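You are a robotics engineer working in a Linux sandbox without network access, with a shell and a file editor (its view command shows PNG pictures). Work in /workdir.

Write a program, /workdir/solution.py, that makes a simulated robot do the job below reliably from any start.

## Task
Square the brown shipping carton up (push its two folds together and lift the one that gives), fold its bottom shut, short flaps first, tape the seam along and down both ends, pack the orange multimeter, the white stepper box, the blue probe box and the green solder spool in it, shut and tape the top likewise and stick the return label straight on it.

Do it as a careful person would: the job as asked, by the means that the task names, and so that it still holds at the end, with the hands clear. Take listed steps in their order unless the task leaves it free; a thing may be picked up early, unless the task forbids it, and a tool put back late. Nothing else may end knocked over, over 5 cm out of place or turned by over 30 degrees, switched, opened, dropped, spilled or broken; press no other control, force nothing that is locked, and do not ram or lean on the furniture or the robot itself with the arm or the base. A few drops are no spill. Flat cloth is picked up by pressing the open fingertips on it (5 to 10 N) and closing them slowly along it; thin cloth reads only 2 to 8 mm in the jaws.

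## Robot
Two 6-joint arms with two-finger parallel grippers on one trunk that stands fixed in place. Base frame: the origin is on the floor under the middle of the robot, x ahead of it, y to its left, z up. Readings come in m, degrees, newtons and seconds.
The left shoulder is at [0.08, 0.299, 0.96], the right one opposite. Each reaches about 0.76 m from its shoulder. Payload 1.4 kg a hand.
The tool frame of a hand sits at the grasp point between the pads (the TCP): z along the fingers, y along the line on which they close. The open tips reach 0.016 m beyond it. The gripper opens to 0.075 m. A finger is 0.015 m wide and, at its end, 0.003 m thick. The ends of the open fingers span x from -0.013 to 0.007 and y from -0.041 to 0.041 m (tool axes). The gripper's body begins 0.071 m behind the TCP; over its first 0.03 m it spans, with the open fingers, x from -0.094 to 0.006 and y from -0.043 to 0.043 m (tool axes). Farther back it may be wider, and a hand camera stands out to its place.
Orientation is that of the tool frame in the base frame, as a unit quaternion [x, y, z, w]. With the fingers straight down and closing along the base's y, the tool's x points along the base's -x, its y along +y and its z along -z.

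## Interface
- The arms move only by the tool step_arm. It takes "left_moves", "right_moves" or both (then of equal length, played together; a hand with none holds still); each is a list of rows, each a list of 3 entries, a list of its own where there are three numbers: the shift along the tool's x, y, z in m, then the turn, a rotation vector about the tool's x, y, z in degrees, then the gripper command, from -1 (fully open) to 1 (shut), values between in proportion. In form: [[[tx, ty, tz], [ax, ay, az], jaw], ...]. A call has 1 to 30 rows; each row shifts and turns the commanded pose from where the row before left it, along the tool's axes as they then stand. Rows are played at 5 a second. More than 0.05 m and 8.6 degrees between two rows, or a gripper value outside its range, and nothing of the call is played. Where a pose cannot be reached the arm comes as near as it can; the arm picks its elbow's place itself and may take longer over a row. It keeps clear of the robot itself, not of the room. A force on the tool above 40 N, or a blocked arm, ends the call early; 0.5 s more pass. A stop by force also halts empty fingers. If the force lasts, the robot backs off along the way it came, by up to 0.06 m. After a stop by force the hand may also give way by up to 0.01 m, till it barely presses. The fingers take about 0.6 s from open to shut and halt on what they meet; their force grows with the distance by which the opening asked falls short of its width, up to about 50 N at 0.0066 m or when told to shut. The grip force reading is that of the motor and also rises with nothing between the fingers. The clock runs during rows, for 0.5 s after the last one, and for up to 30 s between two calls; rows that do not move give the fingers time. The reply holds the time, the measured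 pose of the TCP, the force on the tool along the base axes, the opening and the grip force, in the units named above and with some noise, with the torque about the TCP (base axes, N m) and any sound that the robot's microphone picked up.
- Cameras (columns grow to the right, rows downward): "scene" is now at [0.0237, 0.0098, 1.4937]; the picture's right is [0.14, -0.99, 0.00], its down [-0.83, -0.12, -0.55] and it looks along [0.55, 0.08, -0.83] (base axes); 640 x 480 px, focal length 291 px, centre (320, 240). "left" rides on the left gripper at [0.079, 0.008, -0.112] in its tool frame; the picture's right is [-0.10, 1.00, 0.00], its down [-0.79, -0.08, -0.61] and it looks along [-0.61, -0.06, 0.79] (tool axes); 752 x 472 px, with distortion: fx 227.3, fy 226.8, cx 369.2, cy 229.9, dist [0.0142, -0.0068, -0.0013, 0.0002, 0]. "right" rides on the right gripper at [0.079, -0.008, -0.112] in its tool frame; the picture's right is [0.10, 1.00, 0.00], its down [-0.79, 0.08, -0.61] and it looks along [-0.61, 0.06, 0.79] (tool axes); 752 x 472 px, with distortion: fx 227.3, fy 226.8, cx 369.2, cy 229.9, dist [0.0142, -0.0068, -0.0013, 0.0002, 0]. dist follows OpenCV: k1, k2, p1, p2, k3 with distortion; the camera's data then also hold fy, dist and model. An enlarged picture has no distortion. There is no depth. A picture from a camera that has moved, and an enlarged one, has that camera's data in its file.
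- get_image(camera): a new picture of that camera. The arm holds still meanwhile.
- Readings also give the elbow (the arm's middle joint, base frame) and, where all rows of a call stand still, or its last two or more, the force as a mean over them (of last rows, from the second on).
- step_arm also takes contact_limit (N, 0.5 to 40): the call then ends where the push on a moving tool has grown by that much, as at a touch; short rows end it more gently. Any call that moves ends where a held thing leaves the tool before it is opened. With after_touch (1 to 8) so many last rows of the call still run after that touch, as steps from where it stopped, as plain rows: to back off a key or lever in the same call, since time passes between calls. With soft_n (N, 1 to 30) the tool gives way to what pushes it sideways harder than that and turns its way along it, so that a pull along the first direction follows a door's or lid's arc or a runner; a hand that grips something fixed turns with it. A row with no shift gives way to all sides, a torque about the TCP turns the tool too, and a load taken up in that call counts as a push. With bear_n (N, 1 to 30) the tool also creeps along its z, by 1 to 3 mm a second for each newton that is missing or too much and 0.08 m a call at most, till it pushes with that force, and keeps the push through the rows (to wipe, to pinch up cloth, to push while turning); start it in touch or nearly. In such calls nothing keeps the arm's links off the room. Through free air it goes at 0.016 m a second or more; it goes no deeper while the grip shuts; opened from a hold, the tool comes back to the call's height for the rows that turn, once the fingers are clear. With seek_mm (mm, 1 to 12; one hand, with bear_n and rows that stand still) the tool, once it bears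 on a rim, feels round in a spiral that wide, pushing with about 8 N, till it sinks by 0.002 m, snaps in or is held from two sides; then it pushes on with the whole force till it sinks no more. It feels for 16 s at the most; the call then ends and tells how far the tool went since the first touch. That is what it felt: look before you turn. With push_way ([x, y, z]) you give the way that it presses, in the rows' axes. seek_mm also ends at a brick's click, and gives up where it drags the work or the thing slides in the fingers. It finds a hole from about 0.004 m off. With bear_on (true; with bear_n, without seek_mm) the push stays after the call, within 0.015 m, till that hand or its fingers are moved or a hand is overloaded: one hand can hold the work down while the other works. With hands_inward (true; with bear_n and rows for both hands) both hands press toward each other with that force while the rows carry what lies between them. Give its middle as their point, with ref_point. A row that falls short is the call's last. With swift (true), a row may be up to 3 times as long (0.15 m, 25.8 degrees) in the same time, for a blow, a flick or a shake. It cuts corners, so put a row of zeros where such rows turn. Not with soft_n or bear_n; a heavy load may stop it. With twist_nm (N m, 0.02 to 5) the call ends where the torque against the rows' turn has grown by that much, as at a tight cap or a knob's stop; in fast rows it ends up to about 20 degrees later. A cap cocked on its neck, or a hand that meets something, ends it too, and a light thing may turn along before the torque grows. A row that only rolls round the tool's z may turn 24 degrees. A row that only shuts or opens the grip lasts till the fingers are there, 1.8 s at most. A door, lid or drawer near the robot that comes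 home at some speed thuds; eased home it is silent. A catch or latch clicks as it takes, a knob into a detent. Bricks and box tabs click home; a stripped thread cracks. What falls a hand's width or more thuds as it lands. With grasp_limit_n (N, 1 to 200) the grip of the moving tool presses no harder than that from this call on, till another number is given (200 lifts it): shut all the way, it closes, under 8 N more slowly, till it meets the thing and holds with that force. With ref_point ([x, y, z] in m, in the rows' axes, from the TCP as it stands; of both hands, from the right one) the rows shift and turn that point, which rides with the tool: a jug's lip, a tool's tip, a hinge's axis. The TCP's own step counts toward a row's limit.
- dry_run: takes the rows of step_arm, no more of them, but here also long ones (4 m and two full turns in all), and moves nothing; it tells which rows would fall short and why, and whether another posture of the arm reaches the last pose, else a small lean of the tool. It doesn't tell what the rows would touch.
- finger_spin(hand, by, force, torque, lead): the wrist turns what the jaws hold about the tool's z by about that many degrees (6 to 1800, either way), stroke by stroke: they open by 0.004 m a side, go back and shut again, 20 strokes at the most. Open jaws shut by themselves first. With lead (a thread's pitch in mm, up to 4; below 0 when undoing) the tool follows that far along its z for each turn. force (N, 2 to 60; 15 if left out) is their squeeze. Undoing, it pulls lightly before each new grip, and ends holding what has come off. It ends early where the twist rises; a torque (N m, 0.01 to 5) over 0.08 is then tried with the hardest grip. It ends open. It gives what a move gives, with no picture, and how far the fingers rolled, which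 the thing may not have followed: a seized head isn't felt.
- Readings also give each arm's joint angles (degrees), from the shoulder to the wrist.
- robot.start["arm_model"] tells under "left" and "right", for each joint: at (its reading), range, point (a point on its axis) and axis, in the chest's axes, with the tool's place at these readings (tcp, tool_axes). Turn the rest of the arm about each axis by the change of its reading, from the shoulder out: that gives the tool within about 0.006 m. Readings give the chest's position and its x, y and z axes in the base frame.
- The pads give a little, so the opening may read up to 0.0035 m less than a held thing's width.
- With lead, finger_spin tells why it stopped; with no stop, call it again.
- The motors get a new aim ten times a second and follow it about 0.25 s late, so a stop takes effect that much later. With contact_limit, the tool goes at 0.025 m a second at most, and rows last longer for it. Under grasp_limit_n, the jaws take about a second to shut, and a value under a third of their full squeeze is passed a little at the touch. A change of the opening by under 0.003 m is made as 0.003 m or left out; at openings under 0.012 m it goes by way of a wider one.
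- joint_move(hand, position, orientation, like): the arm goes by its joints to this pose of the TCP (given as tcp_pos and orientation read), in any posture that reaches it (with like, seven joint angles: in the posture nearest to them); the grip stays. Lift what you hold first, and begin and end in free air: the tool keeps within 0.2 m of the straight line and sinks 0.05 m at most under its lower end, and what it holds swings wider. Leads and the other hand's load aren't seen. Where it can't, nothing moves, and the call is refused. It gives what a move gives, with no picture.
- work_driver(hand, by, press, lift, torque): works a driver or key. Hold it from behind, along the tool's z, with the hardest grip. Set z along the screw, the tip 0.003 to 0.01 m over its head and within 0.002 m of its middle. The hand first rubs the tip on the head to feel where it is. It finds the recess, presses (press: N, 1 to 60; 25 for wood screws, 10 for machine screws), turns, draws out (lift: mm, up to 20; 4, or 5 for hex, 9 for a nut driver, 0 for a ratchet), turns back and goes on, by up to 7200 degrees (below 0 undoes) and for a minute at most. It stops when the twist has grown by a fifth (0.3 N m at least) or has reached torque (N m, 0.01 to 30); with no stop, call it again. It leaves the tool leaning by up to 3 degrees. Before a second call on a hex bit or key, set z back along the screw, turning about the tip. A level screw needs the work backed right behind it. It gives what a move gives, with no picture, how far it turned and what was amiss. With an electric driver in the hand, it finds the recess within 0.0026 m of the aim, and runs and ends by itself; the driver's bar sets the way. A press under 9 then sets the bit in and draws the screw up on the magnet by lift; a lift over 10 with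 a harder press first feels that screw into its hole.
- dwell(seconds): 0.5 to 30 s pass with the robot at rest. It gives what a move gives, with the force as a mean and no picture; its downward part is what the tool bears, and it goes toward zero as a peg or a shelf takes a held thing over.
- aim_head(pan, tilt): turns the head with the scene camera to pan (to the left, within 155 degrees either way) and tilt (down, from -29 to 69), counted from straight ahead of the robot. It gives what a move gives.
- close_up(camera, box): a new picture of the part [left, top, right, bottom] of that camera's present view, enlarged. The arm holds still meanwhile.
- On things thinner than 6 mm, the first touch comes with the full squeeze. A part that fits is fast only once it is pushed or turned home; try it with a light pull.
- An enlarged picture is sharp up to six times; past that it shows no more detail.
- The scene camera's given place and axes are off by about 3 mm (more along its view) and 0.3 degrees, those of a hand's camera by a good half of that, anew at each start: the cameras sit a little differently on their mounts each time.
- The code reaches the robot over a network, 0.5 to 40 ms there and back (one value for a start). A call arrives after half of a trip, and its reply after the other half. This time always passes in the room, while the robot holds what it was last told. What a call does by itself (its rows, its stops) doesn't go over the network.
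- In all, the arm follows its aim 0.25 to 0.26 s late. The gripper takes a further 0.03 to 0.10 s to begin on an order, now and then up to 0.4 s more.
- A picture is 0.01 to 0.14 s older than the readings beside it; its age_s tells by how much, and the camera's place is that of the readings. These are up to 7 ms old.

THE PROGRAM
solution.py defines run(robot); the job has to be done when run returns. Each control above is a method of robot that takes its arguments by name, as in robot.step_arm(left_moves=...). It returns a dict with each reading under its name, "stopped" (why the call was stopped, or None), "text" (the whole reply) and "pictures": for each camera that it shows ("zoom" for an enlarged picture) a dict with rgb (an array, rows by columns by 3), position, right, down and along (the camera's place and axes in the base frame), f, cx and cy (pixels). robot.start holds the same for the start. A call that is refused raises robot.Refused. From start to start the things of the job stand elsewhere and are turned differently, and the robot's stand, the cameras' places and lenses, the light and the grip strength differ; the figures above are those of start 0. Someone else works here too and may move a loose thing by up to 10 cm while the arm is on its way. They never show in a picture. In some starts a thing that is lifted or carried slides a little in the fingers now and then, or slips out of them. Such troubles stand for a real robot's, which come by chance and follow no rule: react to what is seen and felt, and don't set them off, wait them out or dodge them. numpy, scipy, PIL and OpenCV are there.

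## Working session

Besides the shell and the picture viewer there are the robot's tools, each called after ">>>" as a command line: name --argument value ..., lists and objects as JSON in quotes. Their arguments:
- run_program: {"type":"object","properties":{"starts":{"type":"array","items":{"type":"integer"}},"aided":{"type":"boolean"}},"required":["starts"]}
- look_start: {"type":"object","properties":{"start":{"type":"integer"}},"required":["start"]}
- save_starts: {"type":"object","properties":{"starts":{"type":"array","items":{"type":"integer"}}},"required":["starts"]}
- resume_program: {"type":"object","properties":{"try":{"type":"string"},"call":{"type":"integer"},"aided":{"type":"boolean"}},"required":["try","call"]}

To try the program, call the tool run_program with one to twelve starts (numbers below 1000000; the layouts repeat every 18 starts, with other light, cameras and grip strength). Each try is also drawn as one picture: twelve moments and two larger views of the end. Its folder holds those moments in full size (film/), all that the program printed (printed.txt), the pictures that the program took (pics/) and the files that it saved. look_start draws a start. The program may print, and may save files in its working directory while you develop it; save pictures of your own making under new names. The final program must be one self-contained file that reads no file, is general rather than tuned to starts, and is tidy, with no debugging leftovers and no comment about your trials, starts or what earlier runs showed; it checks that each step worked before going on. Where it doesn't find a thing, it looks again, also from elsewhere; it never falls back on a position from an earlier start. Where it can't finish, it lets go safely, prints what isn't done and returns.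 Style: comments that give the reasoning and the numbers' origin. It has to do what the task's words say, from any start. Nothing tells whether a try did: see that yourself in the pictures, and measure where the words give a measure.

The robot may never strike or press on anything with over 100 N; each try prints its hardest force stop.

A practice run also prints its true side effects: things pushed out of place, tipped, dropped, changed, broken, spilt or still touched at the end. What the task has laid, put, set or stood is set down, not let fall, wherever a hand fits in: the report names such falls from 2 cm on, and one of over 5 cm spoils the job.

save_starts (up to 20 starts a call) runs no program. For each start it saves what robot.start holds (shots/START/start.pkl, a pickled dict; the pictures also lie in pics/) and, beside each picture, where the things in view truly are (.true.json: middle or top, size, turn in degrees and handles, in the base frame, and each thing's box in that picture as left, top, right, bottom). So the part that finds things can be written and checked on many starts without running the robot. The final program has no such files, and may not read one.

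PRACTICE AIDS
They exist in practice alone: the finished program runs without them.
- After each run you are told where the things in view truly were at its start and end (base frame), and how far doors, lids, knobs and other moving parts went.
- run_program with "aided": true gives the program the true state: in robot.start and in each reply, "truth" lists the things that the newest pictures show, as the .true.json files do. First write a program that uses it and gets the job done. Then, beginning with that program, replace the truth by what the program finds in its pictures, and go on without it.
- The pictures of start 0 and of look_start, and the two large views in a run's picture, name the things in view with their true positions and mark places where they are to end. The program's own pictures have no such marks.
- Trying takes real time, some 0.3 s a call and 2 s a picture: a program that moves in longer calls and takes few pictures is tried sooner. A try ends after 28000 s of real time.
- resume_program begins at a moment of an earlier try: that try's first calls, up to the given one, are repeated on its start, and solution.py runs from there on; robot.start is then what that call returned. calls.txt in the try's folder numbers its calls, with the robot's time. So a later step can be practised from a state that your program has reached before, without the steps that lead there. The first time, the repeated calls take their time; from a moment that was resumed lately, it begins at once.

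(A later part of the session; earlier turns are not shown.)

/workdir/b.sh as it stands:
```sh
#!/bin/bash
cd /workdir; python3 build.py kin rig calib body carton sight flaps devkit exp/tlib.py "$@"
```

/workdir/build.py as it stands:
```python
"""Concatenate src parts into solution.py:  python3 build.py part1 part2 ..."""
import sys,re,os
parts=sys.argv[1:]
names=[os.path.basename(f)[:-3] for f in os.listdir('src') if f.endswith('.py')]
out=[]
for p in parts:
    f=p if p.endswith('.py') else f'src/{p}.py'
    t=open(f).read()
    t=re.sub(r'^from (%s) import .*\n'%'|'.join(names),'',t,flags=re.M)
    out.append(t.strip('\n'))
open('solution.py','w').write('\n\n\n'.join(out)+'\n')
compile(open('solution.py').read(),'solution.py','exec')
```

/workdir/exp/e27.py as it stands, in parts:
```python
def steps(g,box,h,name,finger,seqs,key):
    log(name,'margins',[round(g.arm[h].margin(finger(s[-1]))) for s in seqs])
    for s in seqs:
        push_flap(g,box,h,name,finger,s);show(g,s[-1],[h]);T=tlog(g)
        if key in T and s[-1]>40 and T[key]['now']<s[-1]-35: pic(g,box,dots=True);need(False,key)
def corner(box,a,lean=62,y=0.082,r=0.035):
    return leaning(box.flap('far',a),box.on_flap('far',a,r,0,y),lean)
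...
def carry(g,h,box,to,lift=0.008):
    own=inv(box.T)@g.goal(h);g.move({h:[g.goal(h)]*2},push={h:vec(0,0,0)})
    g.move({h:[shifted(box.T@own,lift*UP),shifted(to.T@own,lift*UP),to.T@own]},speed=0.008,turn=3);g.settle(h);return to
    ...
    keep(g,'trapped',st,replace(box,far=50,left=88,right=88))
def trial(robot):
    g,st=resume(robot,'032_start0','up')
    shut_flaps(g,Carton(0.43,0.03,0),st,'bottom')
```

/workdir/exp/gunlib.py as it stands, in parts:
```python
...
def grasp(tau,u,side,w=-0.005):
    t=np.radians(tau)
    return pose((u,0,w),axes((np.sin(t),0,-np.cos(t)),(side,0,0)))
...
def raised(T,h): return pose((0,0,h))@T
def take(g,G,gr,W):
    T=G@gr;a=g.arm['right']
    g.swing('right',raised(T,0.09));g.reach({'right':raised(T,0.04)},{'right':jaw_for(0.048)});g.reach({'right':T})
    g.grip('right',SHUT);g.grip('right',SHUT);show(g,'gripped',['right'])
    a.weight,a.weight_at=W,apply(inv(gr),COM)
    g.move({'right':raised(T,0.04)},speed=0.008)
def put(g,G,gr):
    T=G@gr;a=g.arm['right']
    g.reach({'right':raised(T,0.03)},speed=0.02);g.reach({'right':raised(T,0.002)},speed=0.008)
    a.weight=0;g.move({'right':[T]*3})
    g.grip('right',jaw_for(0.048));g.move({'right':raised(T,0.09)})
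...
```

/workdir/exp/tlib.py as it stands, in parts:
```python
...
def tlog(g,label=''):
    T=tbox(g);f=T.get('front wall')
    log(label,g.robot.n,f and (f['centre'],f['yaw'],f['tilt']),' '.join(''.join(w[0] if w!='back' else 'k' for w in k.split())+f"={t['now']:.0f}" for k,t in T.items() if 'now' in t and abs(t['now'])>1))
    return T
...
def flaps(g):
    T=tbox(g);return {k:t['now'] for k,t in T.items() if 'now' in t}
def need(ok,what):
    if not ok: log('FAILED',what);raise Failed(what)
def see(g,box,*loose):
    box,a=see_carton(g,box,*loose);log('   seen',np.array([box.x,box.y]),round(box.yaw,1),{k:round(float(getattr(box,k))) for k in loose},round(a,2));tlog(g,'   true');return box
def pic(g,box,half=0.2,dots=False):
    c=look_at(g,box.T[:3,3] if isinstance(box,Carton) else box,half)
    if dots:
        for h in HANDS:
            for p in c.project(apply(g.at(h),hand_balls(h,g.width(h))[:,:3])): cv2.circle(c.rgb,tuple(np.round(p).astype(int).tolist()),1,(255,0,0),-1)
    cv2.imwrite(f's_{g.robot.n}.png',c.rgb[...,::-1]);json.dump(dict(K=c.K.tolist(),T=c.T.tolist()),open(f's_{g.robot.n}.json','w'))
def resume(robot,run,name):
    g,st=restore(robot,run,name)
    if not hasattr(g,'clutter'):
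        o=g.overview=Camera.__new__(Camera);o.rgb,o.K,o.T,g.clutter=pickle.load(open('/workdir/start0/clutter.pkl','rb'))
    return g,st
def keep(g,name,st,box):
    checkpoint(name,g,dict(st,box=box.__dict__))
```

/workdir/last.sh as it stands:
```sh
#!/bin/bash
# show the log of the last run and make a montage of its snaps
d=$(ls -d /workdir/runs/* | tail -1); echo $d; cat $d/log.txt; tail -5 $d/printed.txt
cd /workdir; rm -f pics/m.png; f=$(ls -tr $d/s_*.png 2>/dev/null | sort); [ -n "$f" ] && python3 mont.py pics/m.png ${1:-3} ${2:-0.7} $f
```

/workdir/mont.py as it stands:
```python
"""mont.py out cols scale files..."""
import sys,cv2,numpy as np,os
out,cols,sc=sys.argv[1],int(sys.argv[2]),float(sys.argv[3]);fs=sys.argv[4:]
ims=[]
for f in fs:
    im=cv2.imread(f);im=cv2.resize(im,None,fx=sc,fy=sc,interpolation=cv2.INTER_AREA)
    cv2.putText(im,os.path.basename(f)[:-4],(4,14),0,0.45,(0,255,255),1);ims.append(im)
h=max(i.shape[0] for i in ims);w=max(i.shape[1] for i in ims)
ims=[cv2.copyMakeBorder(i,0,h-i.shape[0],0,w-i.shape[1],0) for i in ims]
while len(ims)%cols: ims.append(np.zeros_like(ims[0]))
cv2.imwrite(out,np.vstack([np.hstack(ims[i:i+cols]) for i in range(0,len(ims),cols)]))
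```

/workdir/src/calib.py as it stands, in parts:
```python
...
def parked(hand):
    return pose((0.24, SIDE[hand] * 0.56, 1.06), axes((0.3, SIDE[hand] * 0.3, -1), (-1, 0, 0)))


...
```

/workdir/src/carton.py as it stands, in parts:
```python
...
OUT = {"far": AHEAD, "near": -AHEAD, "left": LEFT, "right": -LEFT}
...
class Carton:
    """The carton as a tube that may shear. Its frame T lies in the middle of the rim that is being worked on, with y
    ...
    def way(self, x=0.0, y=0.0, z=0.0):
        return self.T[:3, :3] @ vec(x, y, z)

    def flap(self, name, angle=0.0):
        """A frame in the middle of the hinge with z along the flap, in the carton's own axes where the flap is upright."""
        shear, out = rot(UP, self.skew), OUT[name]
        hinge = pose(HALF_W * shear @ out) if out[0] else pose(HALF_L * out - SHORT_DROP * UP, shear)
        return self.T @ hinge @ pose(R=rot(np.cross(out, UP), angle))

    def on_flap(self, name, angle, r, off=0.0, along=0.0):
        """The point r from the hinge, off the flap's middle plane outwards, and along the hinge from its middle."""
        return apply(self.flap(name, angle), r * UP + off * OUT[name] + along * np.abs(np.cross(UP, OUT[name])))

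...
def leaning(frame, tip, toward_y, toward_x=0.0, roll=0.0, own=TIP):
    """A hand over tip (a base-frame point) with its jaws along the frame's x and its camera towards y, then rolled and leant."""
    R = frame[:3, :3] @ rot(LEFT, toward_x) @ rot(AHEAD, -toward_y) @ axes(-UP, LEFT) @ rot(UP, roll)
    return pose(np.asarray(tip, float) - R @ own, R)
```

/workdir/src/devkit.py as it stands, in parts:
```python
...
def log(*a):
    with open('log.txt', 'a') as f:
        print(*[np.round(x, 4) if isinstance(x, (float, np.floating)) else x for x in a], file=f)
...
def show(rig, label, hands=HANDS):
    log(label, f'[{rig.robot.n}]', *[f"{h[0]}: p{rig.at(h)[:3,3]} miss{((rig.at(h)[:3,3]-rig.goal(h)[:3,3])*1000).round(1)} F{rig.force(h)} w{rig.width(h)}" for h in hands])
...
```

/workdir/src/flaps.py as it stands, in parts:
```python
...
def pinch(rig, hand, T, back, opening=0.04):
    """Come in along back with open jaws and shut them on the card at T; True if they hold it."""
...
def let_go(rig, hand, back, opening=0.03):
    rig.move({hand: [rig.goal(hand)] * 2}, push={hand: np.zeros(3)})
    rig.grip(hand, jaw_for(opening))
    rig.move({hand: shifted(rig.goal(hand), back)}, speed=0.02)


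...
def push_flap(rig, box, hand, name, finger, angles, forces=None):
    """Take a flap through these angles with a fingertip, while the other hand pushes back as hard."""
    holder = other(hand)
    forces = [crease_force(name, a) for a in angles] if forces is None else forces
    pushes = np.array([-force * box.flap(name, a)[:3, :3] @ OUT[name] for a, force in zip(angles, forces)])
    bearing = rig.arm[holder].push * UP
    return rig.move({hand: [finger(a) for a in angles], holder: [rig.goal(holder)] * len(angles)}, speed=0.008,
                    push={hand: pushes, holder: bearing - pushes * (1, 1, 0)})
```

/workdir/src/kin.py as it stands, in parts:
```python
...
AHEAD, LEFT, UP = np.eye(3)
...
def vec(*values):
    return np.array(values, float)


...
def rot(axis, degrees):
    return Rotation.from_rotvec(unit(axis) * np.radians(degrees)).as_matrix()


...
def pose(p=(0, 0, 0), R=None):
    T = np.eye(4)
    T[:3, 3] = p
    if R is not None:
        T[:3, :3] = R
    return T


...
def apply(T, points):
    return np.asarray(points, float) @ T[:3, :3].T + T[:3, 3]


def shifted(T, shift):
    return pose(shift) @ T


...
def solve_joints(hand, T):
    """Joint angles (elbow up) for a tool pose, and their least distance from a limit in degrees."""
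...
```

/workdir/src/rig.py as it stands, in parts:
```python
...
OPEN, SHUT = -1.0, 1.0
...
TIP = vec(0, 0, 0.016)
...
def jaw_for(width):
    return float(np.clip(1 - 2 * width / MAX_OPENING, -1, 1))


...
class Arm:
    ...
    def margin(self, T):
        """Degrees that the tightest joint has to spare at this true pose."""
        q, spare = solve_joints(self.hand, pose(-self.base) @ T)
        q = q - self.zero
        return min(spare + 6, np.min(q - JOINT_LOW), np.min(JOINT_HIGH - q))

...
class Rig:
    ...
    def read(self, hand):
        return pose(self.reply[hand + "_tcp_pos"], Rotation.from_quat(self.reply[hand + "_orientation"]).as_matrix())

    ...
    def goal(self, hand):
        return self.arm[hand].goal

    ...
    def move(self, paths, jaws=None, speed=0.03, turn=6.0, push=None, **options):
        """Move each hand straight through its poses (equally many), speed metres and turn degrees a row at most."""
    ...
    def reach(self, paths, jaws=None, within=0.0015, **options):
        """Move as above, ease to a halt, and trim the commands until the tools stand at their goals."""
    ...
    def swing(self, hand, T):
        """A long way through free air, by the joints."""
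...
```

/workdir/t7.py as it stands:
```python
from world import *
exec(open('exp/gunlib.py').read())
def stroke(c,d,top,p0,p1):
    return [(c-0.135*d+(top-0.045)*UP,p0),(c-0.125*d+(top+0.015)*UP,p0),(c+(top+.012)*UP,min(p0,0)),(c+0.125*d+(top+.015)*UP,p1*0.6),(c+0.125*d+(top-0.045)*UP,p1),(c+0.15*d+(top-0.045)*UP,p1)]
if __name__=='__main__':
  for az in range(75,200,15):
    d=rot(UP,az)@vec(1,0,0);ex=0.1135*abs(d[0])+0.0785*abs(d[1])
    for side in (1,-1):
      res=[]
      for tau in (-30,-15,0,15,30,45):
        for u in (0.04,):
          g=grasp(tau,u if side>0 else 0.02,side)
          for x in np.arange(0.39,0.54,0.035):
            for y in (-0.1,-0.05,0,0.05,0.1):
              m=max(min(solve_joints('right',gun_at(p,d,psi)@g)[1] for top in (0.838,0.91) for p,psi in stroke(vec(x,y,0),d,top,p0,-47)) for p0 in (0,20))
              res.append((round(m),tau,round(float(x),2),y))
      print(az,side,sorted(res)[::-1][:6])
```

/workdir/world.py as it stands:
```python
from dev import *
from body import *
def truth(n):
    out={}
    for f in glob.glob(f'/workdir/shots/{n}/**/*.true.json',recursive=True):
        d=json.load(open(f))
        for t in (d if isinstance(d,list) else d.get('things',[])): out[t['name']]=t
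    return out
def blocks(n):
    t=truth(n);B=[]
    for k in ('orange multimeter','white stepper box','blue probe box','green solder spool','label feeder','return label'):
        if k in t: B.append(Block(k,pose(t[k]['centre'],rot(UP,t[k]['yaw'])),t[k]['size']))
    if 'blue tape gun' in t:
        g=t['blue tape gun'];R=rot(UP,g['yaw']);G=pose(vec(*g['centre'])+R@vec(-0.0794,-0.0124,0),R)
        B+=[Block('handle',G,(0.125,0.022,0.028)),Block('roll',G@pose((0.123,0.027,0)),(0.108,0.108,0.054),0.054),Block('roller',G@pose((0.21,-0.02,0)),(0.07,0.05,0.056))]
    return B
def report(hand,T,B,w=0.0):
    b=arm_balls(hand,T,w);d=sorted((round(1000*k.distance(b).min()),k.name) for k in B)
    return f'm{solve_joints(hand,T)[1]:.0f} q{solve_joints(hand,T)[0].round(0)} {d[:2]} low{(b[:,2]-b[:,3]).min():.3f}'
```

```bash
cd /workdir && ./last.sh 2 0.8
```

```text
/workdir/runs/054_start0
   seen [0.4397 0.0305] -0.4 {'skew': -7} 0.89
   true 160 ([0.359, 0.038, 0.861], -90.0, 90) 
   seen [0.4394 0.0302] -0.3 {'skew': -7} 0.9
   true 168 ([0.359, 0.038, 0.862], -90.0, 90) kw=98 rw=82 lw=82
left margins [50, 54, 54]
30 [174] l: p[0.4848 0.1163 0.9693] miss[-1.6 -0.7 -3.8] F[-5.6  7.6 -1.2] w0.0
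 175 ([0.359, 0.036, 0.861], -91.0, 90) kw=97 lbf=26 rw=83 lw=83
60 [176] l: p[0.4829 0.0923 0.9511] miss[-0.   1.3 -1.8] F[1.1 2.9 7.4] w0.0
 177 ([0.359, 0.03, 0.861], -91.0, 90) fbf=-2 kw=95 lbf=51 rw=85 lw=85
122 [178] l: p[0.4778 0.0938 0.8823] miss[-4.9  4.4 -6.7] F[-0.9 -3.3  5.7] w0.0
 179 ([0.358, 0.023, 0.861], -91.0, 90) fbf=-2 kw=93 lbf=132 rw=87 lw=87
   seen [0.4389 0.0217] -0.1 {'skew': -2} 0.9
   true 183 ([0.358, 0.023, 0.861], -91.0, 90) fbf=-2 kw=93 lbf=68 rw=87 lw=87
   seen [ 0.4299 -0.0404] 11.3 {'skew': -3} 0.97
   true 197 ([0.351, -0.053, 0.863], -80.0, 91) fbf=-2 kw=93 lbf=68 rw=87 lw=87
right margins [35, 38, 39]
30 [201] r: p[ 0.4994 -0.1245  0.9713] miss[-0.4  1.  -1.7] F[ 7.5 -3.2  5.1] w0.0
 202 ([0.352, -0.053, 0.862], -80.0, 90) rbf=30 fbf=-2 kw=93 lbf=68 rw=87 lw=87
60 [203] r: p[ 0.4953 -0.1024  0.9495] miss[-0.9 -2.9 -3.4] F[ 1.8 -3.3  7.2] w0.0
 204 ([0.353, -0.054, 0.861], -80.0, 90) rbf=56 fbf=-1 kw=93 lbf=68 rw=87 lw=87
122 [205] r: p[ 0.4907 -0.1049  0.8823] miss[-5.3 -7.  -6.7] F[0.7 3.2 5.7] w0.0
 206 ([0.353, -0.054, 0.861], -80.0, 90) rbf=131 fbf=-1 kw=92 lbf=68 rw=88 lw=88
CHECKPOINT short call 208 t 204.3
   seen [ 0.4325 -0.0418] 11.1 {'skew': -3} 0.91
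   true 210 ([0.353, -0.055, 0.861], -80.0, 90) rbf=80 fbf=-1 kw=92 lbf=68 rw=88 lw=88
bridge margin 8.9839 8.9839
bridged [213] l: p[0.4887 0.0635 0.9491] miss[-0.8 -1.3 -0.4] F[4.6 0.6 0.1] w0.0025 r: p[0.3923 0.0051 0.9117] miss[-3.7  1.2 -4.7] F[ 0.1 -0.4  6.5] w0.0
 214 ([0.353, -0.055, 0.861], -80.0, 90) kbf=1 rbf=102 fbf=-1 kw=93 lbf=100 rw=87 lw=87
30 [217] l: p[0.4656 0.0604 0.9419] miss[-3.6  0.8 -1.9] F[7.4 1.  4. ] w0.0027 r: p[0.3911 0.0046 0.9095] miss[-4.9  0.7 -6.9] F[ 1.6 -1.5  6.9] w0.0
 218 ([0.351, -0.055, 0.861], -79.0, 90) kbf=28 rbf=104 fbf=-1 kw=93 lbf=102 rw=87 lw=87 ftf=2
50 [219] l: p[0.4543 0.0584 0.9298] miss[-3.7  1.  -4.6] F[-2.5  5.1 11.2] w0.0027 r: p[0.3916 0.0054 0.909 ] miss[-4.4  1.5 -7.4] F[ 0.7 -0.8  6.4] w0.0
 220 ([0.352, -0.055, 0.861], -79.0, 90) kbf=49 rbf=104 fbf=-1 kw=93 lbf=103 rw=87 lw=87
trapped 223 ([0.353, -0.056, 0.861], -79.0, 90) kbf=50 rbf=89 fbf=-1 kw=93 lbf=85 lw=87 ktf=1
CHECKPOINT trapped call 224 t 218.9
```

View /workdir/pics/m.png

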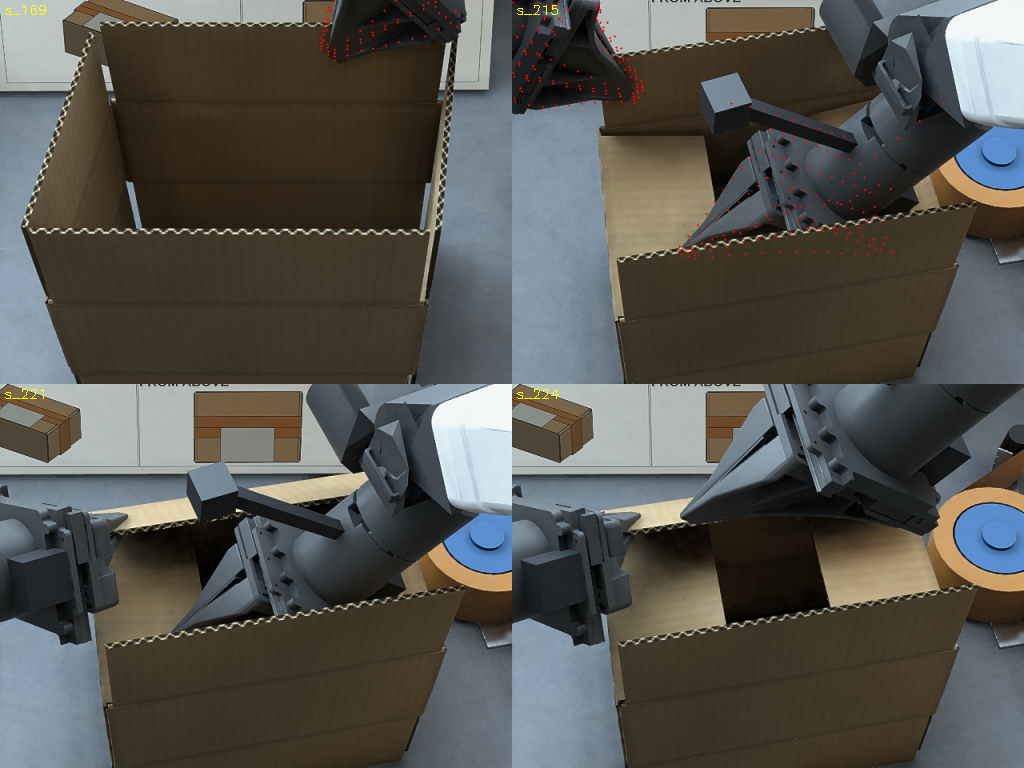

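```bash
cd /workdir && cat t8.py; cat exp/e24.py | head -32
```

```text
from t7 import *
from scipy.spatial.distance import cdist
def gun_balls(G):
    b=np.vstack([beads([(-0.055,0,0),(0.07,0,0)],0.018,0.015),beads([(0.229,-0.033,-0.02),(0.229,-0.033,0.02)],0.014,0.012),beads([(0.08,0,-0.028),(0.22,-0.03,-0.028)],0.012,0.015),
      [(0.123+0.03*np.cos(a),0.027+0.03*np.sin(a),w,0.024) for a in np.arange(0,6.28,0.6) for w in (-0.008,0.008)]])
    b[:,:3]=apply(G,b[:,:3]);return b
def gap(a,b): return (cdist(a[:,:3],b[:,:3])-a[:,3:]-b[:,3]).min()
B=grasp(15,0.04,1)
def right_balls(W,top,steps):
    d=W[:3,1];out=[]
    for y,z,psi in steps:
        G=gun_at(apply(W,(0,y,top+z)),d,psi);out+=[gun_balls(G),arm_balls('right',G@B,0.022)[::2]]
    return np.vstack(out)
FIRST=[(-0.135,-0.045,5),(-0.125,0.012,5),(-0.08,0.012,5),(-0.04,0.012,5)]
SECOND=[(0.1,0.012,-25),(0.125,0.012,-35),(0.125,-0.02,-47),(0.125,-0.045,-47),(0.15,-0.045,-47)]
if __name__=='__main__':
 for yaw in (30,45,60):
  for c in ((0.46,0.03),(0.44,-0.03)):
    W=pose((*c,0.738),rot(UP,yaw))
    tops=(0.169,0.099)
    R1=[right_balls(W,t,FIRST) for t in tops];R2=[right_balls(W,t,SECOND) for t in tops]
    res=[]
    for lean in (30,40,50,60):
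        Ts=[W@pose(vec(0,0.06,t)-0.016*z,axes(z,(0,-1,0.3))) for t in tops for z in [vec(0,-np.sin(np.radians(lean)),-np.cos(np.radians(lean)))]]
        Us=[W@pose(vec(0,0.06,t)-0.016*z,axes(z,(0,1,-0.3))) for t in tops for z in [vec(0,-np.sin(np.radians(lean)),-np.cos(np.radians(lean)))]]
        for n,S in (('camfwd',Ts),('camback',Us)):
            res.append((n,lean,round(min(solve_joints('left',T)[1] for T in S)),round(1000*min(gap(arm_balls('left',T,0.05),r) for T,r in zip(S,R1)))))
    print(yaw,c,'H1',res)
    res=[]
    for y in (-0.06,0,0.06):
      for laz in range(-30,100,15):
        for lean in (20,35,50,65):
          z=-(rot(UP,laz)@vec(np.sin(np.radians(lean)),0,np.cos(np.radians(lean))))
          for roll in range(0,360,45):
            Rt=axes(z,-UP)@rot(UP,roll)
            S=[W@pose(vec(0.058,y,t)-0.016*z,Rt) for t in tops]
            m=min(solve_joints('left',T)[1] for T in S)
            if m<10: continue
            bs=[arm_balls('left',T,0.0) for T in S]
            low=min((b[:,2]-b[:,3]).min()-0.738-t for b,t in zip(bs,tops))
            if low<-0.008: continue
            res.append((round(1000*min(gap(b,r) for b,r in zip(bs,R2))),round(m),y,laz,lean,roll))
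    print('    H2',sorted(res)[::-1][:8])
def run(robot):
    g,st=restore(robot,'042_start0','held');W=st['W']
    B=grasp(15,0.04,1);a=g.arm['right'];a.push_at=apply(inv(B),ROLLER);d=W[:3,1];top=0.169;R=0.012
    T=lambda y,z,psi:gun_at(apply(W,(0,y,z)),d,psi)@B
    def rep(n,pic=True,half=50):
        r=apply(inv(W)@g.at('right')@inv(B),ROLLER);log(n,f'[{g.robot.n}] roller',r,'miss',((r-apply(inv(W)@g.goal('right')@inv(B),ROLLER))*1000).round(),'felt',(W[:3,:3].T@felt(g,'right')).round(1))
        if pic: snap(g,n,apply(W,r+vec(0,-0.01,0)),half)
    F=lambda y,z:{'right':d*y+UP*z}
    z=top+R-0.002
    g.move({'right':[T(-0.14,top+0.04,20),T(-0.10,top+0.04,0)]},speed=0.01)
    g.reach({'right':T(-0.10,z+0.002,0)});rep('00',False)
    y=-0.10
    for f in (1.5,2,2.5,3,3.5):
        y+=0.006
        g.move({'right':[T(y-0.006,z,0)]*2+[T(y,z,0)]*2},speed=0.003,push={'right':[-f*UP]*4});rep(f'f{f}',False)
    g.move({'right':[T(y+0.01,z,0)]*2},speed=0.003);y+=0.01;rep('01')
    for k,gap in enumerate((0.015,0.025,0.032,0.04)):
        if k==2:
            L=g.goal('left');g.move({'left':[pose((0,0,0.003))@L]*2},push={'left':vec(0,0,0)});g.move({'left':pose(0.03*d+0.03*UP)@L});g.swing('left',parked('left'));tlog(g)
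        g.move({'right':[T(y,z+0.003,0)]*2},push=F(0,0));rep('up',False)
        y+=gap
        g.move({'right':[T(y,z+0.003,0)]*2},speed=0.005);rep(f'gap {gap}',False)
        g.move({'right':[T(y,z,0)]*3},push=F(0,-4));rep('down',False)
        y+=0.006
        g.move({'right':[T(y,z,0)]*2},speed=0.003);rep('on',False)
    for psi in (20,35,45,50,55,60):
        g.move({'right':[T(y,z,psi)]*2},turn=3);rep(f'psi{psi}',psi in (45,60))
    g.move({'right':[T(y,z+0.003,60)]*2},push=F(0,0));rep('up',False)
    g.move({'right':[T(y,z+0.03,60)]},speed=0.01);rep('up',False)
    g.move({'right':[T(-0.2,top+0.08,30)]},speed=0.02);tlog(g)
    snap(g,'z',W[:3,3]+0.15*UP,70)
```

```bash
cd /workdir && python3 - <<'E'
s=open('exp/e27.py').read()
open('exp/flib.py','w').write(s[:s.index('def trial')])
E
cat > exp/e28.py <<'E'
Z=vec(0,0,0)
def long_flaps(g,box,st,end):
    box=carry(g,'left',box,replace(box,x=0.445,y=-0.03,yaw=55));box=see(g,box)
    f=lambda a,off=0.005:leaning(box.T,box.on_flap('near',a,np.interp(a,(0,45,90),(0.056,0.066,0.058)),off,0.01),-8,-45,-90)
    g.arm['right'].push_at=TIP
    g.swing('right',shifted(f(0,0.035),0.05*UP));g.reach({'right':f(0,0.025)},{'right':SHUT});g.move({'right':f(0,0.008),'left':g.goal('left')},speed=0.008,push={'left':-6*UP})
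    steps(g,box,'right','near',f,((0,7,15),(22,30),(45,60),(75,90)),f'front {end} flap')
    g.move({'right':[g.goal('right')]*2,'left':[g.goal('left')]*2},push={'right':-10*UP,'left':Z});pic(g,box,0.15)
    box=see(g,replace(box,near=90))
    g.move({'left':[corner(box,a) for a in (40,28)]},speed=0.01)
    let_go(g,'left',box.way(0,0.05,0.035));tlog(g)
    own=vec(0,-0.028,0.016);g.arm['left'].push_at=own
    f=lambda a,off=0.004:leaning(box.T,box.on_flap('far',a,0.052,off,0.065),50,np.interp(a,(20,90),(15,0)),0,own)
    g.move({'left':[shifted(g.goal('left'),0.05*UP),shifted(f(20,0.025),0.05*UP)]},{'left':jaw_for(0.053)});g.reach({'left':f(20,0.02)})
    for s,F in (((20,30,45),(0,1,3.5)),((60,75,90),(5,5,5))):
        push_flap(g,box,'left','far',f,s,F);show(g,s[-1]);tlog(g)
    g.arm['left'].push_at=TIP
    g.move({'left':[g.goal('left')]*2,'right':[g.goal('right')]*2},push={'left':-12*UP,'right':Z})
    g.move({'right':shifted(g.goal('right'),box.way(-0.04,-0.02,0.06))});g.swing('right',parked('right'))
    box=see(g,replace(box,far=90));pic(g,box,0.15)
    keep(g,'held',st,box);return box
def fetch(g):
    G=pose((0.4297,-0.288,0.771),rot(UP,10));A=grasp(0,0.02,-1);B=grasp(15,0.04,1)
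    take(g,G,A,4.0)
    G2=pose((0.36,-0.38,0.771),rot(UP,62))
    g.move({'right':raised(G2@A,0.06)},speed=0.02);put(g,G2,A)
    take(g,G2,B,4.0);g.move({'right':raised(G2@B,0.2)})
def trial(robot):
    g,st=resume(robot,'054_start0','trapped');box=Carton(**st['box'])
    box=long_flaps(g,box,st,'bottom')
    fetch(g);pic(g,vec(0.45,-0.15,0.85),0.3)
    keep(g,'gun',st,box)
E
./b.sh exp/gunlib.py exp/flib.py exp/e28.py
```

```text
(no output)
```

>>> resume_program --try "054_start0" --call 224 --aided true

```text
start 0: the program ran to its end; ended at 237 s after 17 calls; force stops 0; side effects: pc carton back bottom is still touched; pc carton front bottom is still touched; picture: runs/055_start0/film.png
truly, at the start (base frame, m): brown shipping carton middle [0.487, 0.125, 0.742], turned -90.0 degrees; orange multimeter middle [0.372, 0.333, 0.755], turned 164.0 degrees; brown shipping carton inside top [0.447, 0.125, 0.818], turned -90.0 degrees; white stepper box middle [0.362, 0.445, 0.759], turned -40.0 degrees; blue probe box middle [0.495, 0.316, 0.752], turned -167.0 degrees; green solder spool middle [0.492, -0.36, 0.754], turned -75.0 degrees; return label middle [0.597, 0.36, 0.815], turned -90.0 degrees; brown shipping carton back bottom flap middle [0.403, -0.025, 0.751], turned to 0.0 degrees (shut 90.0, open 0.0); brown shipping carton left bottom flap middle [0.407, 0.16, 0.748], turned to 0.0 degrees (shut 90.0, open 0.0); brown shipping carton front bottom flap middle [0.403, 0.125, 0.742], turned to 0.0 degrees (shut 90.0, open 0.0); brown shipping carton back wall middle [0.487, -0.025, 0.751], turned to 178.0 degrees (shut 90.0, open 0.0); brown shipping carton left wall middle [0.487, 0.16, 0.748], turned to 2.0 degrees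 (shut 90.0, open 0.0); brown shipping carton left top flap middle [0.567, 0.16, 0.748], turned to 0.0 degrees (shut 90.0, open 0.0); brown shipping carton back top flap middle [0.571, -0.025, 0.751], turned to 0.0 degrees (shut 90.0, open 0.0); white sleeve middle [0.399, 0.586, 0.762], turned 90.0 degrees; label feeder middle [0.623, 0.36, 0.777], turned -90.0 degrees
truly, at the end (base frame, m): brown shipping carton middle [0.418, -0.072, 0.862], turned -30.0 degrees; orange multimeter middle [0.372, 0.333, 0.755], turned 164.0 degrees; brown shipping carton inside top [0.456, -0.005, 0.901], turned -30.0 degrees; white stepper box middle [0.362, 0.445, 0.759], turned -40.0 degrees; blue probe box middle [0.495, 0.316, 0.752], turned -167.0 degrees; green solder spool middle [0.492, -0.36, 0.754], turned -75.0 degrees; return label middle [0.597, 0.36, 0.815], turned -90.0 degrees; brown shipping carton front bottom flap middle [0.421, -0.067, 0.946], turned to 7.2 degrees (shut 90.0, open 0.0); brown shipping carton left bottom flap middle [0.394, 0.03, 0.906], turned to 85.9 degrees (shut 90.0, open 0.0); brown shipping carton left wall middle [0.361, 0.049, 0.861], turned to 88.0 degrees (shut 90.0, open 0.0); brown shipping carton back bottom flap middle [0.483, 0.033, 0.93], turned to 53.6 degrees (shut 90.0, open 0.0); brown shipping carton right bottom flap middle [0.523, -0.041, 0.905], turned to 88.6 degrees (shut 90.0, open 0.0); brown shipping carton back wall middle [0.499, 0.059, 0.861], turned to 92.0 degrees (shut 90.0, open 0.0); brown shipping carton front top flap middle [0.418, -0.073, 0.778], turned to -1.4 degrees (shut 90.0, open 0.0); brown shipping carton right wall middle [0.556, -0.061, 0.862], turned to 88.0 degrees (shut 90.0, open 0.0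); brown shipping carton left top flap middle [0.361, 0.049, 0.781], turned to 0.0 degrees (shut 90.0, open 0.0)
truly, parts that move: brown shipping carton back bottom flap turns from 90 (shut) to 0 (open) degrees: 0 at the start, -0.2 to 53.6 on the way, 53.6 at the end; brown shipping carton left bottom flap turns from 90 (shut) to 0 (open) degrees: 0 at the start, 0 to 132.5 on the way, 85.9 at the end; brown shipping carton front bottom flap turns from 90 (shut) to 0 (open) degrees: 0 at the start, -2.6 to 13.4 on the way, 7.2 at the end; brown shipping carton back wall turns from 90 (shut) to 0 (open) degrees: 178 at the start, 91.9 to 178 on the way, 92 at the end; brown shipping carton left wall turns from 90 (shut) to 0 (open) degrees: 2 at the start, 2 to 88.1 on the way, 88 at the end; brown shipping carton left top flap turns from 90 (shut) to 0 (open) degrees: 0 at the start, 0 to 0 on the way, 0 at the end; brown shipping carton back top flap turns from 90 (shut) to 0 (open) degrees: 0 at the start, 0 to 3.5 on the way, 3.5 at the end; brown shipping carton right bottom flap turns from 90 (shut) to 0 (open) degrees: -0 at the start, -0 to 130.9 on the way, 88.6 at the end
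```

```bash
cd /workdir && ./last.sh 3 0.75
```

```text
/workdir/runs/055_start0
   seen [ 0.4694 -0.0255] 58.3 {} 0.35
   true 231 ([0.404, -0.093, 0.863], -35.0, 87) lbf=84 lw=87 kbf=47 fbf=-1 kw=93 rbf=89 ktf=1 ftf=7
near margins [54, 55, 57, 57]
15 [235] r: p[ 0.4178 -0.0913  0.9702] miss[-1.3 -6.  -6.6] F[-13.2 -10.5  -1.9] w0.0
 236 ([0.407, -0.088, 0.863], -33.0, 90) lbf=86 lw=88 kbf=52 fbf=13 kw=92 rbf=88 ktf=4 rw=88
30 [237] r: p[ 0.4215 -0.0872  0.9555] miss[ -6.2 -15.8 -19.5] F[-13.8 -13.1  -0.7] w0.0
 238 ([0.414, -0.083, 0.864], -31.0, 90) lbf=86 lw=88 kbf=52 fbf=13 kw=92 rbf=88 rw=88
60 [239] r: p[ 0.4178 -0.0808  0.924 ] miss[-23.2 -31.  -30.2] F[-3.8 -9.2  5.3] w0.0
 240 ([0.418, -0.072, 0.862], -30.0, 90) lbf=86 lw=88 kbf=54 fbf=7 kw=92 rbf=89 ftf=-1 rw=88
FAILED front bottom flap
Failed: front bottom flap
```

View /workdir/pics/m.png

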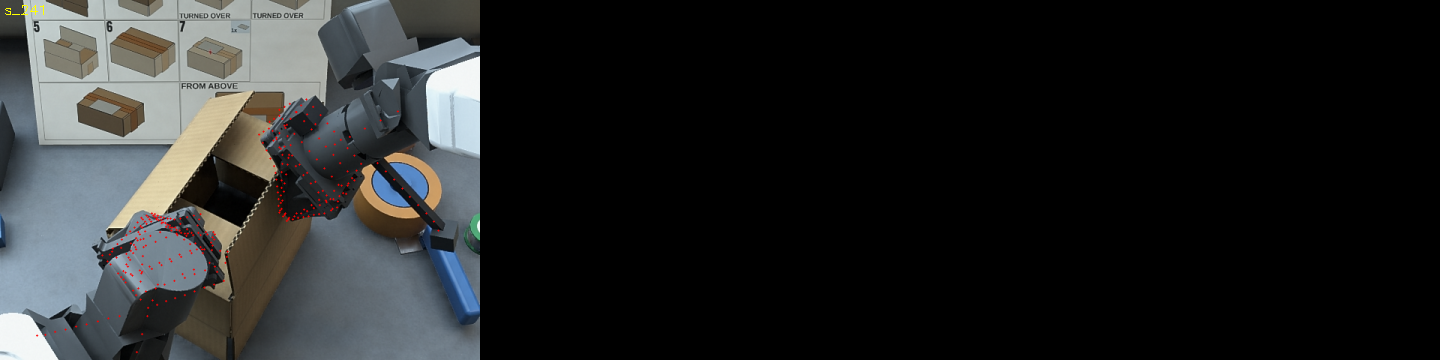

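```bash
cd /workdir && python3 - <<'E'
s=open('src/flaps.py').read()
s=s.replace('''    pushes = np.array([-force * box.flap(name, a)[:3, :3] @ OUT[name] for a, force in zip(angles, forces)])
''','''    # The push stays flatter than the flap's normal, so that friction never drags the fingertip down to the hinge.
    slopes = np.interp(angles, (0, 30, 60, 90, 180), (-5, 8, 45, 90, 180))
    pushes = np.array([-force * box.flap(name, slope)[:3, :3] @ OUT[name] for slope, force in zip(slopes, forces)])
''')
open('src/flaps.py','w').write(s)
s=open('exp/e28.py').read()
a=s.index("    box=carry(");b=s.index("    own=vec(0,-0.028")
s=s[:a]+'''    f=lambda a,off=0.005:leaning(box.T,box.on_flap('near',a,np.interp(a,(0,45,90),(0.058,0.066,0.058)),off,0.055),-30,-36,-90)
    g.arm['right'].push_at=TIP
    g.swing('right',shifted(f(0,0.035),0.05*UP));g.reach({'right':f(0,0.025)},{'right':SHUT});g.move({'right':f(0,0.008),'left':g.goal('left')},speed=0.008,push={'left':-6*UP})
    steps(g,box,'right','near',f,((0,7,15),(22,),(30,),(45,),(60,),(75,90)),f'front {end} flap');pic(g,box,0.15)
    push_flap(g,box,'right','near',f,(70,50,35),(2,0,0));g.move({'right':shifted(g.goal('right'),box.way(-0.04,-0.03,0.06))});g.swing('right',parked('right'))
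    log([g.arm['left'].margin(corner(box,a)) for a in (60,65,70,75)])
    g.move({'left':[corner(box,a) for a in (58,66)]},speed=0.008,turn=4);tlog(g)
    g.move({'left':[corner(box,a) for a in (50,40,32)]},speed=0.01,push={'left':Z});box=see(g,replace(box,far=32,near=45))
    box=carry(g,'left',box,replace(box,x=0.445,y=-0.03,yaw=55));tlog(g,'carried')
    let_go(g,'left',box.way(0,0.05,0.035));g.swing('left',parked('left'));box=see(g,box,'far','near');pic(g,box,0.15)
    f=lambda a,off=0.005:leaning(box.T,box.on_flap('near',a,0.058,off,0.0),-8,-35,-90)
    g.swing('right',shifted(f(40,0.02),0.05*UP));g.reach({'right':f(40,0.012)})
    g.move({'right':[f(a) for a in (45,60,75,90,90)]},speed=0.008,push={'right':[-F*UP for F in (0,2,4,6,10)]});show(g,'near down');tlog(g)
'''+s[b:]
s=s.replace("g.move({'left':[shifted(g.goal('left'),0.05*UP),shifted(f(20,0.025),0.05*UP)]},{'left':jaw_for(0.053)});g.reach({'left':f(20,0.02)})","g.swing('left',shifted(f(25,0.025),0.06*UP));g.reach({'left':f(25,0.02)},{'left':jaw_for(0.053)})").replace("((20,30,45),(0,1,3.5))","((25,35,45),(0,0.5,2))")
open('exp/e28.py','w').write(s)
E
./b.sh exp/gunlib.py exp/flib.py exp/e28.py
```

```text
(no output)
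```

>>> resume_program --try "054_start0" --call 224 --aided true

```text
start 0: the program ran to its end; ended at 228 s after 14 calls; force stops 0; side effects: pc carton back bottom is still touched; pc carton front bottom is still touched; picture: runs/056_start0/film.png
truly, at the start (base frame, m): brown shipping carton middle [0.487, 0.125, 0.742], turned -90.0 degrees; orange multimeter middle [0.372, 0.333, 0.755], turned 164.0 degrees; brown shipping carton inside top [0.447, 0.125, 0.818], turned -90.0 degrees; white stepper box middle [0.362, 0.445, 0.759], turned -40.0 degrees; blue probe box middle [0.495, 0.316, 0.752], turned -167.0 degrees; green solder spool middle [0.492, -0.36, 0.754], turned -75.0 degrees; return label middle [0.597, 0.36, 0.815], turned -90.0 degrees; brown shipping carton back bottom flap middle [0.403, -0.025, 0.751], turned to 0.0 degrees (shut 90.0, open 0.0); brown shipping carton left bottom flap middle [0.407, 0.16, 0.748], turned to 0.0 degrees (shut 90.0, open 0.0); brown shipping carton front bottom flap middle [0.403, 0.125, 0.742], turned to 0.0 degrees (shut 90.0, open 0.0); brown shipping carton back wall middle [0.487, -0.025, 0.751], turned to 178.0 degrees (shut 90.0, open 0.0); brown shipping carton left wall middle [0.487, 0.16, 0.748], turned to 2.0 degrees (shut 90.0, open 0.0); brown shipping carton left top flap middle [0.567, 0.16, 0.748], turned to 0.0 degrees (shut 90.0, open 0.0); brown shipping carton back top flap middle [0.571, -0.025, 0.751], turned to 0.0 degrees (shut 90.0, open 0.0); white sleeve middle [0.399, 0.586, 0.762], turned 90.0 degrees; label feeder middle [0.623, 0.36, 0.777], turned -90.0 degrees
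truly, at the end (base frame, m): brown shipping carton middle [0.365, -0.056, 0.861], turned -77.0 degrees; orange multimeter middle [0.372, 0.333, 0.755], turned 164.0 degrees; white stepper box middle [0.362, 0.445, 0.759], turned -40.0 degrees; blue probe box middle [0.495, 0.316, 0.752], turned -167.0 degrees; green solder spool middle [0.492, -0.36, 0.754], turned -75.0 degrees; return label middle [0.597, 0.36, 0.815], turned -90.0 degrees; brown shipping carton left bottom flap middle [0.422, 0.031, 0.906], turned to 85.8 degrees (shut 90.0, open 0.0); brown shipping carton front bottom flap middle [0.376, -0.053, 0.943], turned to 17.7 degrees (shut 90.0, open 0.0); brown shipping carton left wall middle [0.415, 0.068, 0.861], turned to 88.3 degrees (shut 90.0, open 0.0); brown shipping carton back bottom flap middle [0.487, -0.032, 0.931], turned to 50.4 degrees (shut 90.0, open 0.0); brown shipping carton back wall middle [0.516, -0.025, 0.861], turned to 91.7 degrees (shut 90.0, open 0.0); brown shipping carton left top flap middle [0.415, 0.068, 0.781], turned to 0.0 degrees (shut 90.0, open 0.0); brown shipping carton right bottom flap middle [0.458, -0.112, 0.904], turned to 88.3 degrees (shut 90.0, open 0.0); brown shipping carton back top flap middle [0.513, -0.026, 0.778], turned to 4.3 degrees (shut 90.0, open 0.0); brown shipping carton front top flap middle [0.362, -0.057, 0.778], turned to -4.6 degrees (shut 90.0, open 0.0); brown shipping carton right wall middle [0.466, -0.149, 0.861], turned to 88.3 degrees (shut 90.0, open 0.0)
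truly, parts that move: brown shipping carton back bottom flap turns from 90 (shut) to 0 (open) degrees: 0 at the start, 0 to 50.5 on the way, 50.4 at the end; brown shipping carton left bottom flap turns from 90 (shut) to 0 (open) degrees: 0 at the start, 0 to 85.8 on the way, 85.8 at the end; brown shipping carton front bottom flap turns from 90 (shut) to 0 (open) degrees: 0 at the start, -1.4 to 17.7 on the way, 17.7 at the end; brown shipping carton back wall turns from 90 (shut) to 0 (open) degrees: 178 at the start, 91.7 to 178 on the way, 91.7 at the end; brown shipping carton left wall turns from 90 (shut) to 0 (open) degrees: 2 at the start, 2 to 88.3 on the way, 88.3 at the end; brown shipping carton left top flap turns from 90 (shut) to 0 (open) degrees: 0 at the start, 0 to 0 on the way, 0 at the end; brown shipping carton back top flap turns from 90 (shut) to 0 (open) degrees: 0 at the start, 0 to 4.3 on the way, 4.3 at the end; brown shipping carton right bottom flap turns from 90 (shut) to 0 (open) degrees: 88.7 at the start, 88.3 to 88.7 on the way, 88.3 at the end
```

```bash
cd /workdir && ./last.sh 3 0.75
```

```text
/workdir/runs/056_start0
near margins [59, 61, 62, 64, 64, 61]
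15 [228] r: p[ 0.3536 -0.0057  0.982 ] miss[3.4 0.5 3.9] F[-12.3  -2.8  -1.3] w0.0
 229 ([0.354, -0.058, 0.861], -79.0, 90) lbf=86 lw=88 kbf=50 fbf=15 kw=92 rbf=88 ktf=1 rw=88
22 [230] r: p[ 0.3564 -0.0036  0.9806] miss[-1.2  1.2  3.1] F[-16.3  -5.8  -0.5] w0.0
 231 ([0.354, -0.058, 0.861], -79.0, 90) lbf=86 lw=88 kbf=50 fbf=17 kw=92 rbf=88 ktf=1 rw=88
30 [232] r: p[ 0.3582 -0.0003  0.9789] miss[-8.1  2.8  3.4] F[-19.2  -6.6   1.3] w0.0
 233 ([0.356, -0.058, 0.861], -79.0, 90) lbf=86 lw=88 kbf=50 fbf=17 kw=92 rbf=88 ktf=2 rw=88
45 [234] r: p[0.358  0.0075 0.9672] miss[-23.8   7.6  -1.2] F[-18.5  -5.    2.6] w0.0
 235 ([0.362, -0.057, 0.861], -77.0, 90) lbf=86 lw=88 kbf=50 fbf=17 kw=92 rbf=88 ktf=4 ftf=-3 rw=88
60 [236] r: p[0.3573 0.01   0.9586] miss[-33.6   8.3   4.4] F[-13.4  -3.6  11.8] w0.0
 237 ([0.365, -0.056, 0.861], -77.0, 90) lbf=86 lw=88 kbf=50 fbf=18 kw=92 rbf=88 ktf=4 ftf=-5
FAILED front bottom flap
Failed: front bottom flap
```

View /workdir/pics/m.png

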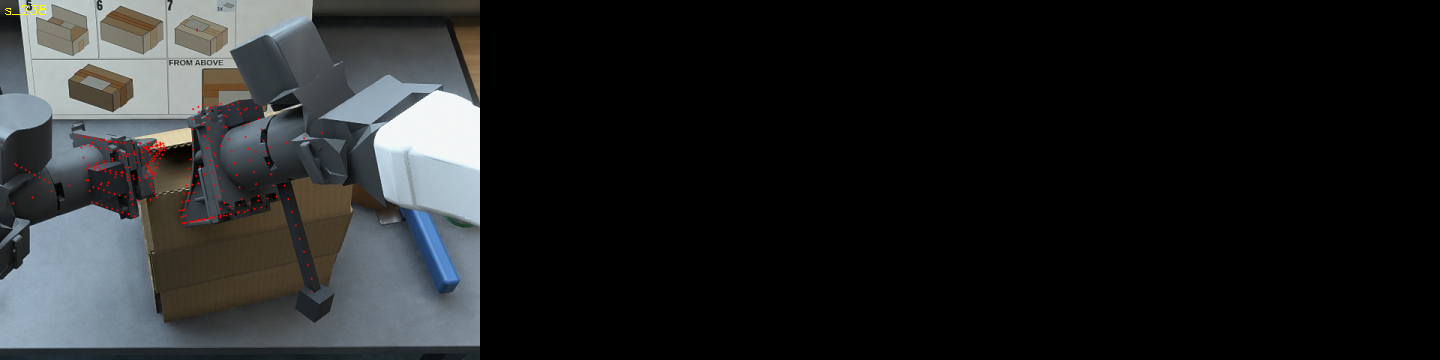

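```bash
cd /workdir && cat > t10.py <<'E'
from world import *
from carton import *
def ms(h,T): return round(solve_joints(h,T)[1])
def corner(box,a,lean=62,y=0.082,r=0.035): return leaning(box.flap('far',a),box.on_flap('far',a,r,0,y),lean)
for yaw in (5,20,35):
  for c in ((0.42,-0.04),(0.42,-0.09),(0.47,-0.04),(0.47,-0.09)):
    o=[]
    for u in (0,90):
        b=Carton(*c,yaw,under=u)
        o.append((ms('right',leaning(b.T,apply(b.T,(-0.027,0.056,0)),-40,own=vec(-0.008,0,0.016))),[[ms('left',corner(b,a,l,0.085,0.028)) for a in (0,80)] for l in (35,45,60)]))
    print(yaw,c,o)
E
python3 t10.py
cat > exp/e29.py <<'E'
Z=vec(0,0,0)
def long_flaps(g,box,st,end):
    g.swing('right',parked('right'))
    for seq in ((58,65),(72,80)):
        g.move({'left':[corner(box,a) for a in seq]},speed=0.008,turn=4);show(g,seq[-1],['left']);tlog(g)
    g.move({'left':[corner(box,a) for a in (65,50,40)]},speed=0.01,push={'left':Z})
    let_go(g,'left',box.way(0,0.05,0.02),0.02);g.swing('left',parked('left'));box=see(g,replace(box,far=40),'far')
    need(pinch(g,'right',leaning(box.T,box.on_flap('near',0,0.045,0,-0.0),-15,0,180),0.06*UP),'near pinch')
    box=carry(g,'right',box,replace(box,x=0.445,y=-0.03,yaw=55));box=see(g,box,'far');pic(g,box,0.15)
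    own=vec(0,-0.026,0.016);g.arm['left'].push_at=own
    f=lambda a,off=0.004:leaning(box.T,box.on_flap('far',a,0.045,off,0.03),50,np.interp(a,(0,90),(10,25)),0,own)
    g.swing('left',shifted(f(35,0.025),0.06*UP));g.reach({'left':f(35,0.02)},{'left':jaw_for(0.05)})
    for s,F in (((35,45),(0,1.5)),((60,),(4,)),((75,90),(6,7))):
        push_flap(g,box,'left','far',f,s,F);show(g,s[-1],['left']);tlog(g)
    g.move({'left':[g.goal('left')]*2},push={'left':-12*UP});let_go(g,'right',0.07*UP);pic(g,box,0.15)
    box=see(g,replace(box,far=90))
    f=lambda a,off=0.005:leaning(box.T,box.on_flap('near',a,np.interp(a,(0,45,90),(0.058,0.066,0.058)),off,0.0),-12,-45,-90)
    g.arm['right'].push_at=TIP
    g.swing('right',shifted(f(0,0.035),0.05*UP));g.reach({'right':f(0,0.025)},{'right':SHUT});g.move({'right':f(0,0.008)},speed=0.008)
    steps(g,box,'right','near',f,((0,7,15),(22,30),(45,60),(75,90)),f'front {end} flap');pic(g,box,0.15)
    keep(g,'both',st,replace(box,near=90))
def trial(robot):
    g,st=resume(robot,'054_start0','trapped');box=Carton(**st['box'])
    box=long_flaps(g,box,st,'bottom')
E
./b.sh exp/gunlib.py exp/flib.py exp/e29.py
```

```text
5 (0.42, -0.04) [(1, [[27, 11], [38, 7], [34, 4]]), (1, [[43, -6], [48, -11], [34, -13]])]
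5 (0.42, -0.09) [(10, [[24, 17], [39, 12], [37, 8]]), (10, [[40, 1], [50, -4], [37, -8]])]
5 (0.47, -0.04) [(5, [[-5, 17], [20, 14], [33, 12]]), (5, [[24, 2], [36, -1], [33, -2]])]
5 (0.47, -0.09) [(13, [[-27, 21], [11, 18], [36, 15]]), (13, [[11, 8], [30, 4], [36, 2]])]
20 (0.42, -0.04) [(22, [[43, 14], [56, 7], [44, -2]]), (22, [[58, -3], [56, -11], [44, -21]])]
20 (0.42, -0.09) [(31, [[43, 21], [59, 13], [49, 4]]), (31, [[59, 7], [59, -2], [49, -12]])]
20 (0.47, -0.04) [(25, [[35, 18], [51, 12], [43, 6]]), (25, [[50, 3], [55, -4], [43, -10]])]
20 (0.47, -0.09) [(23, [[28, 24], [46, 18], [47, 10]]), (33, [[43, 11], [57, 4], [47, -4]])]
35 (0.42, -0.04) [(17, [[53, 25], [64, 13], [47, -1]]), (30, [[65, 10], [54, -4], [39, -20]])]
35 (0.42, -0.09) [(14, [[53, 27], [69, 21], [51, 6]]), (27, [[69, 20], [59, 6], [43, -10]])]
35 (0.47, -0.04) [(5, [[49, 26], [65, 16], [57, 5]]), (18, [[64, 12], [65, 1], [51, -12]])]
35 (0.47, -0.09) [(3, [[48, 33], [65, 23], [62, 11]]), (16, [[61, 22], [69, 10], [55, -3]])]
```

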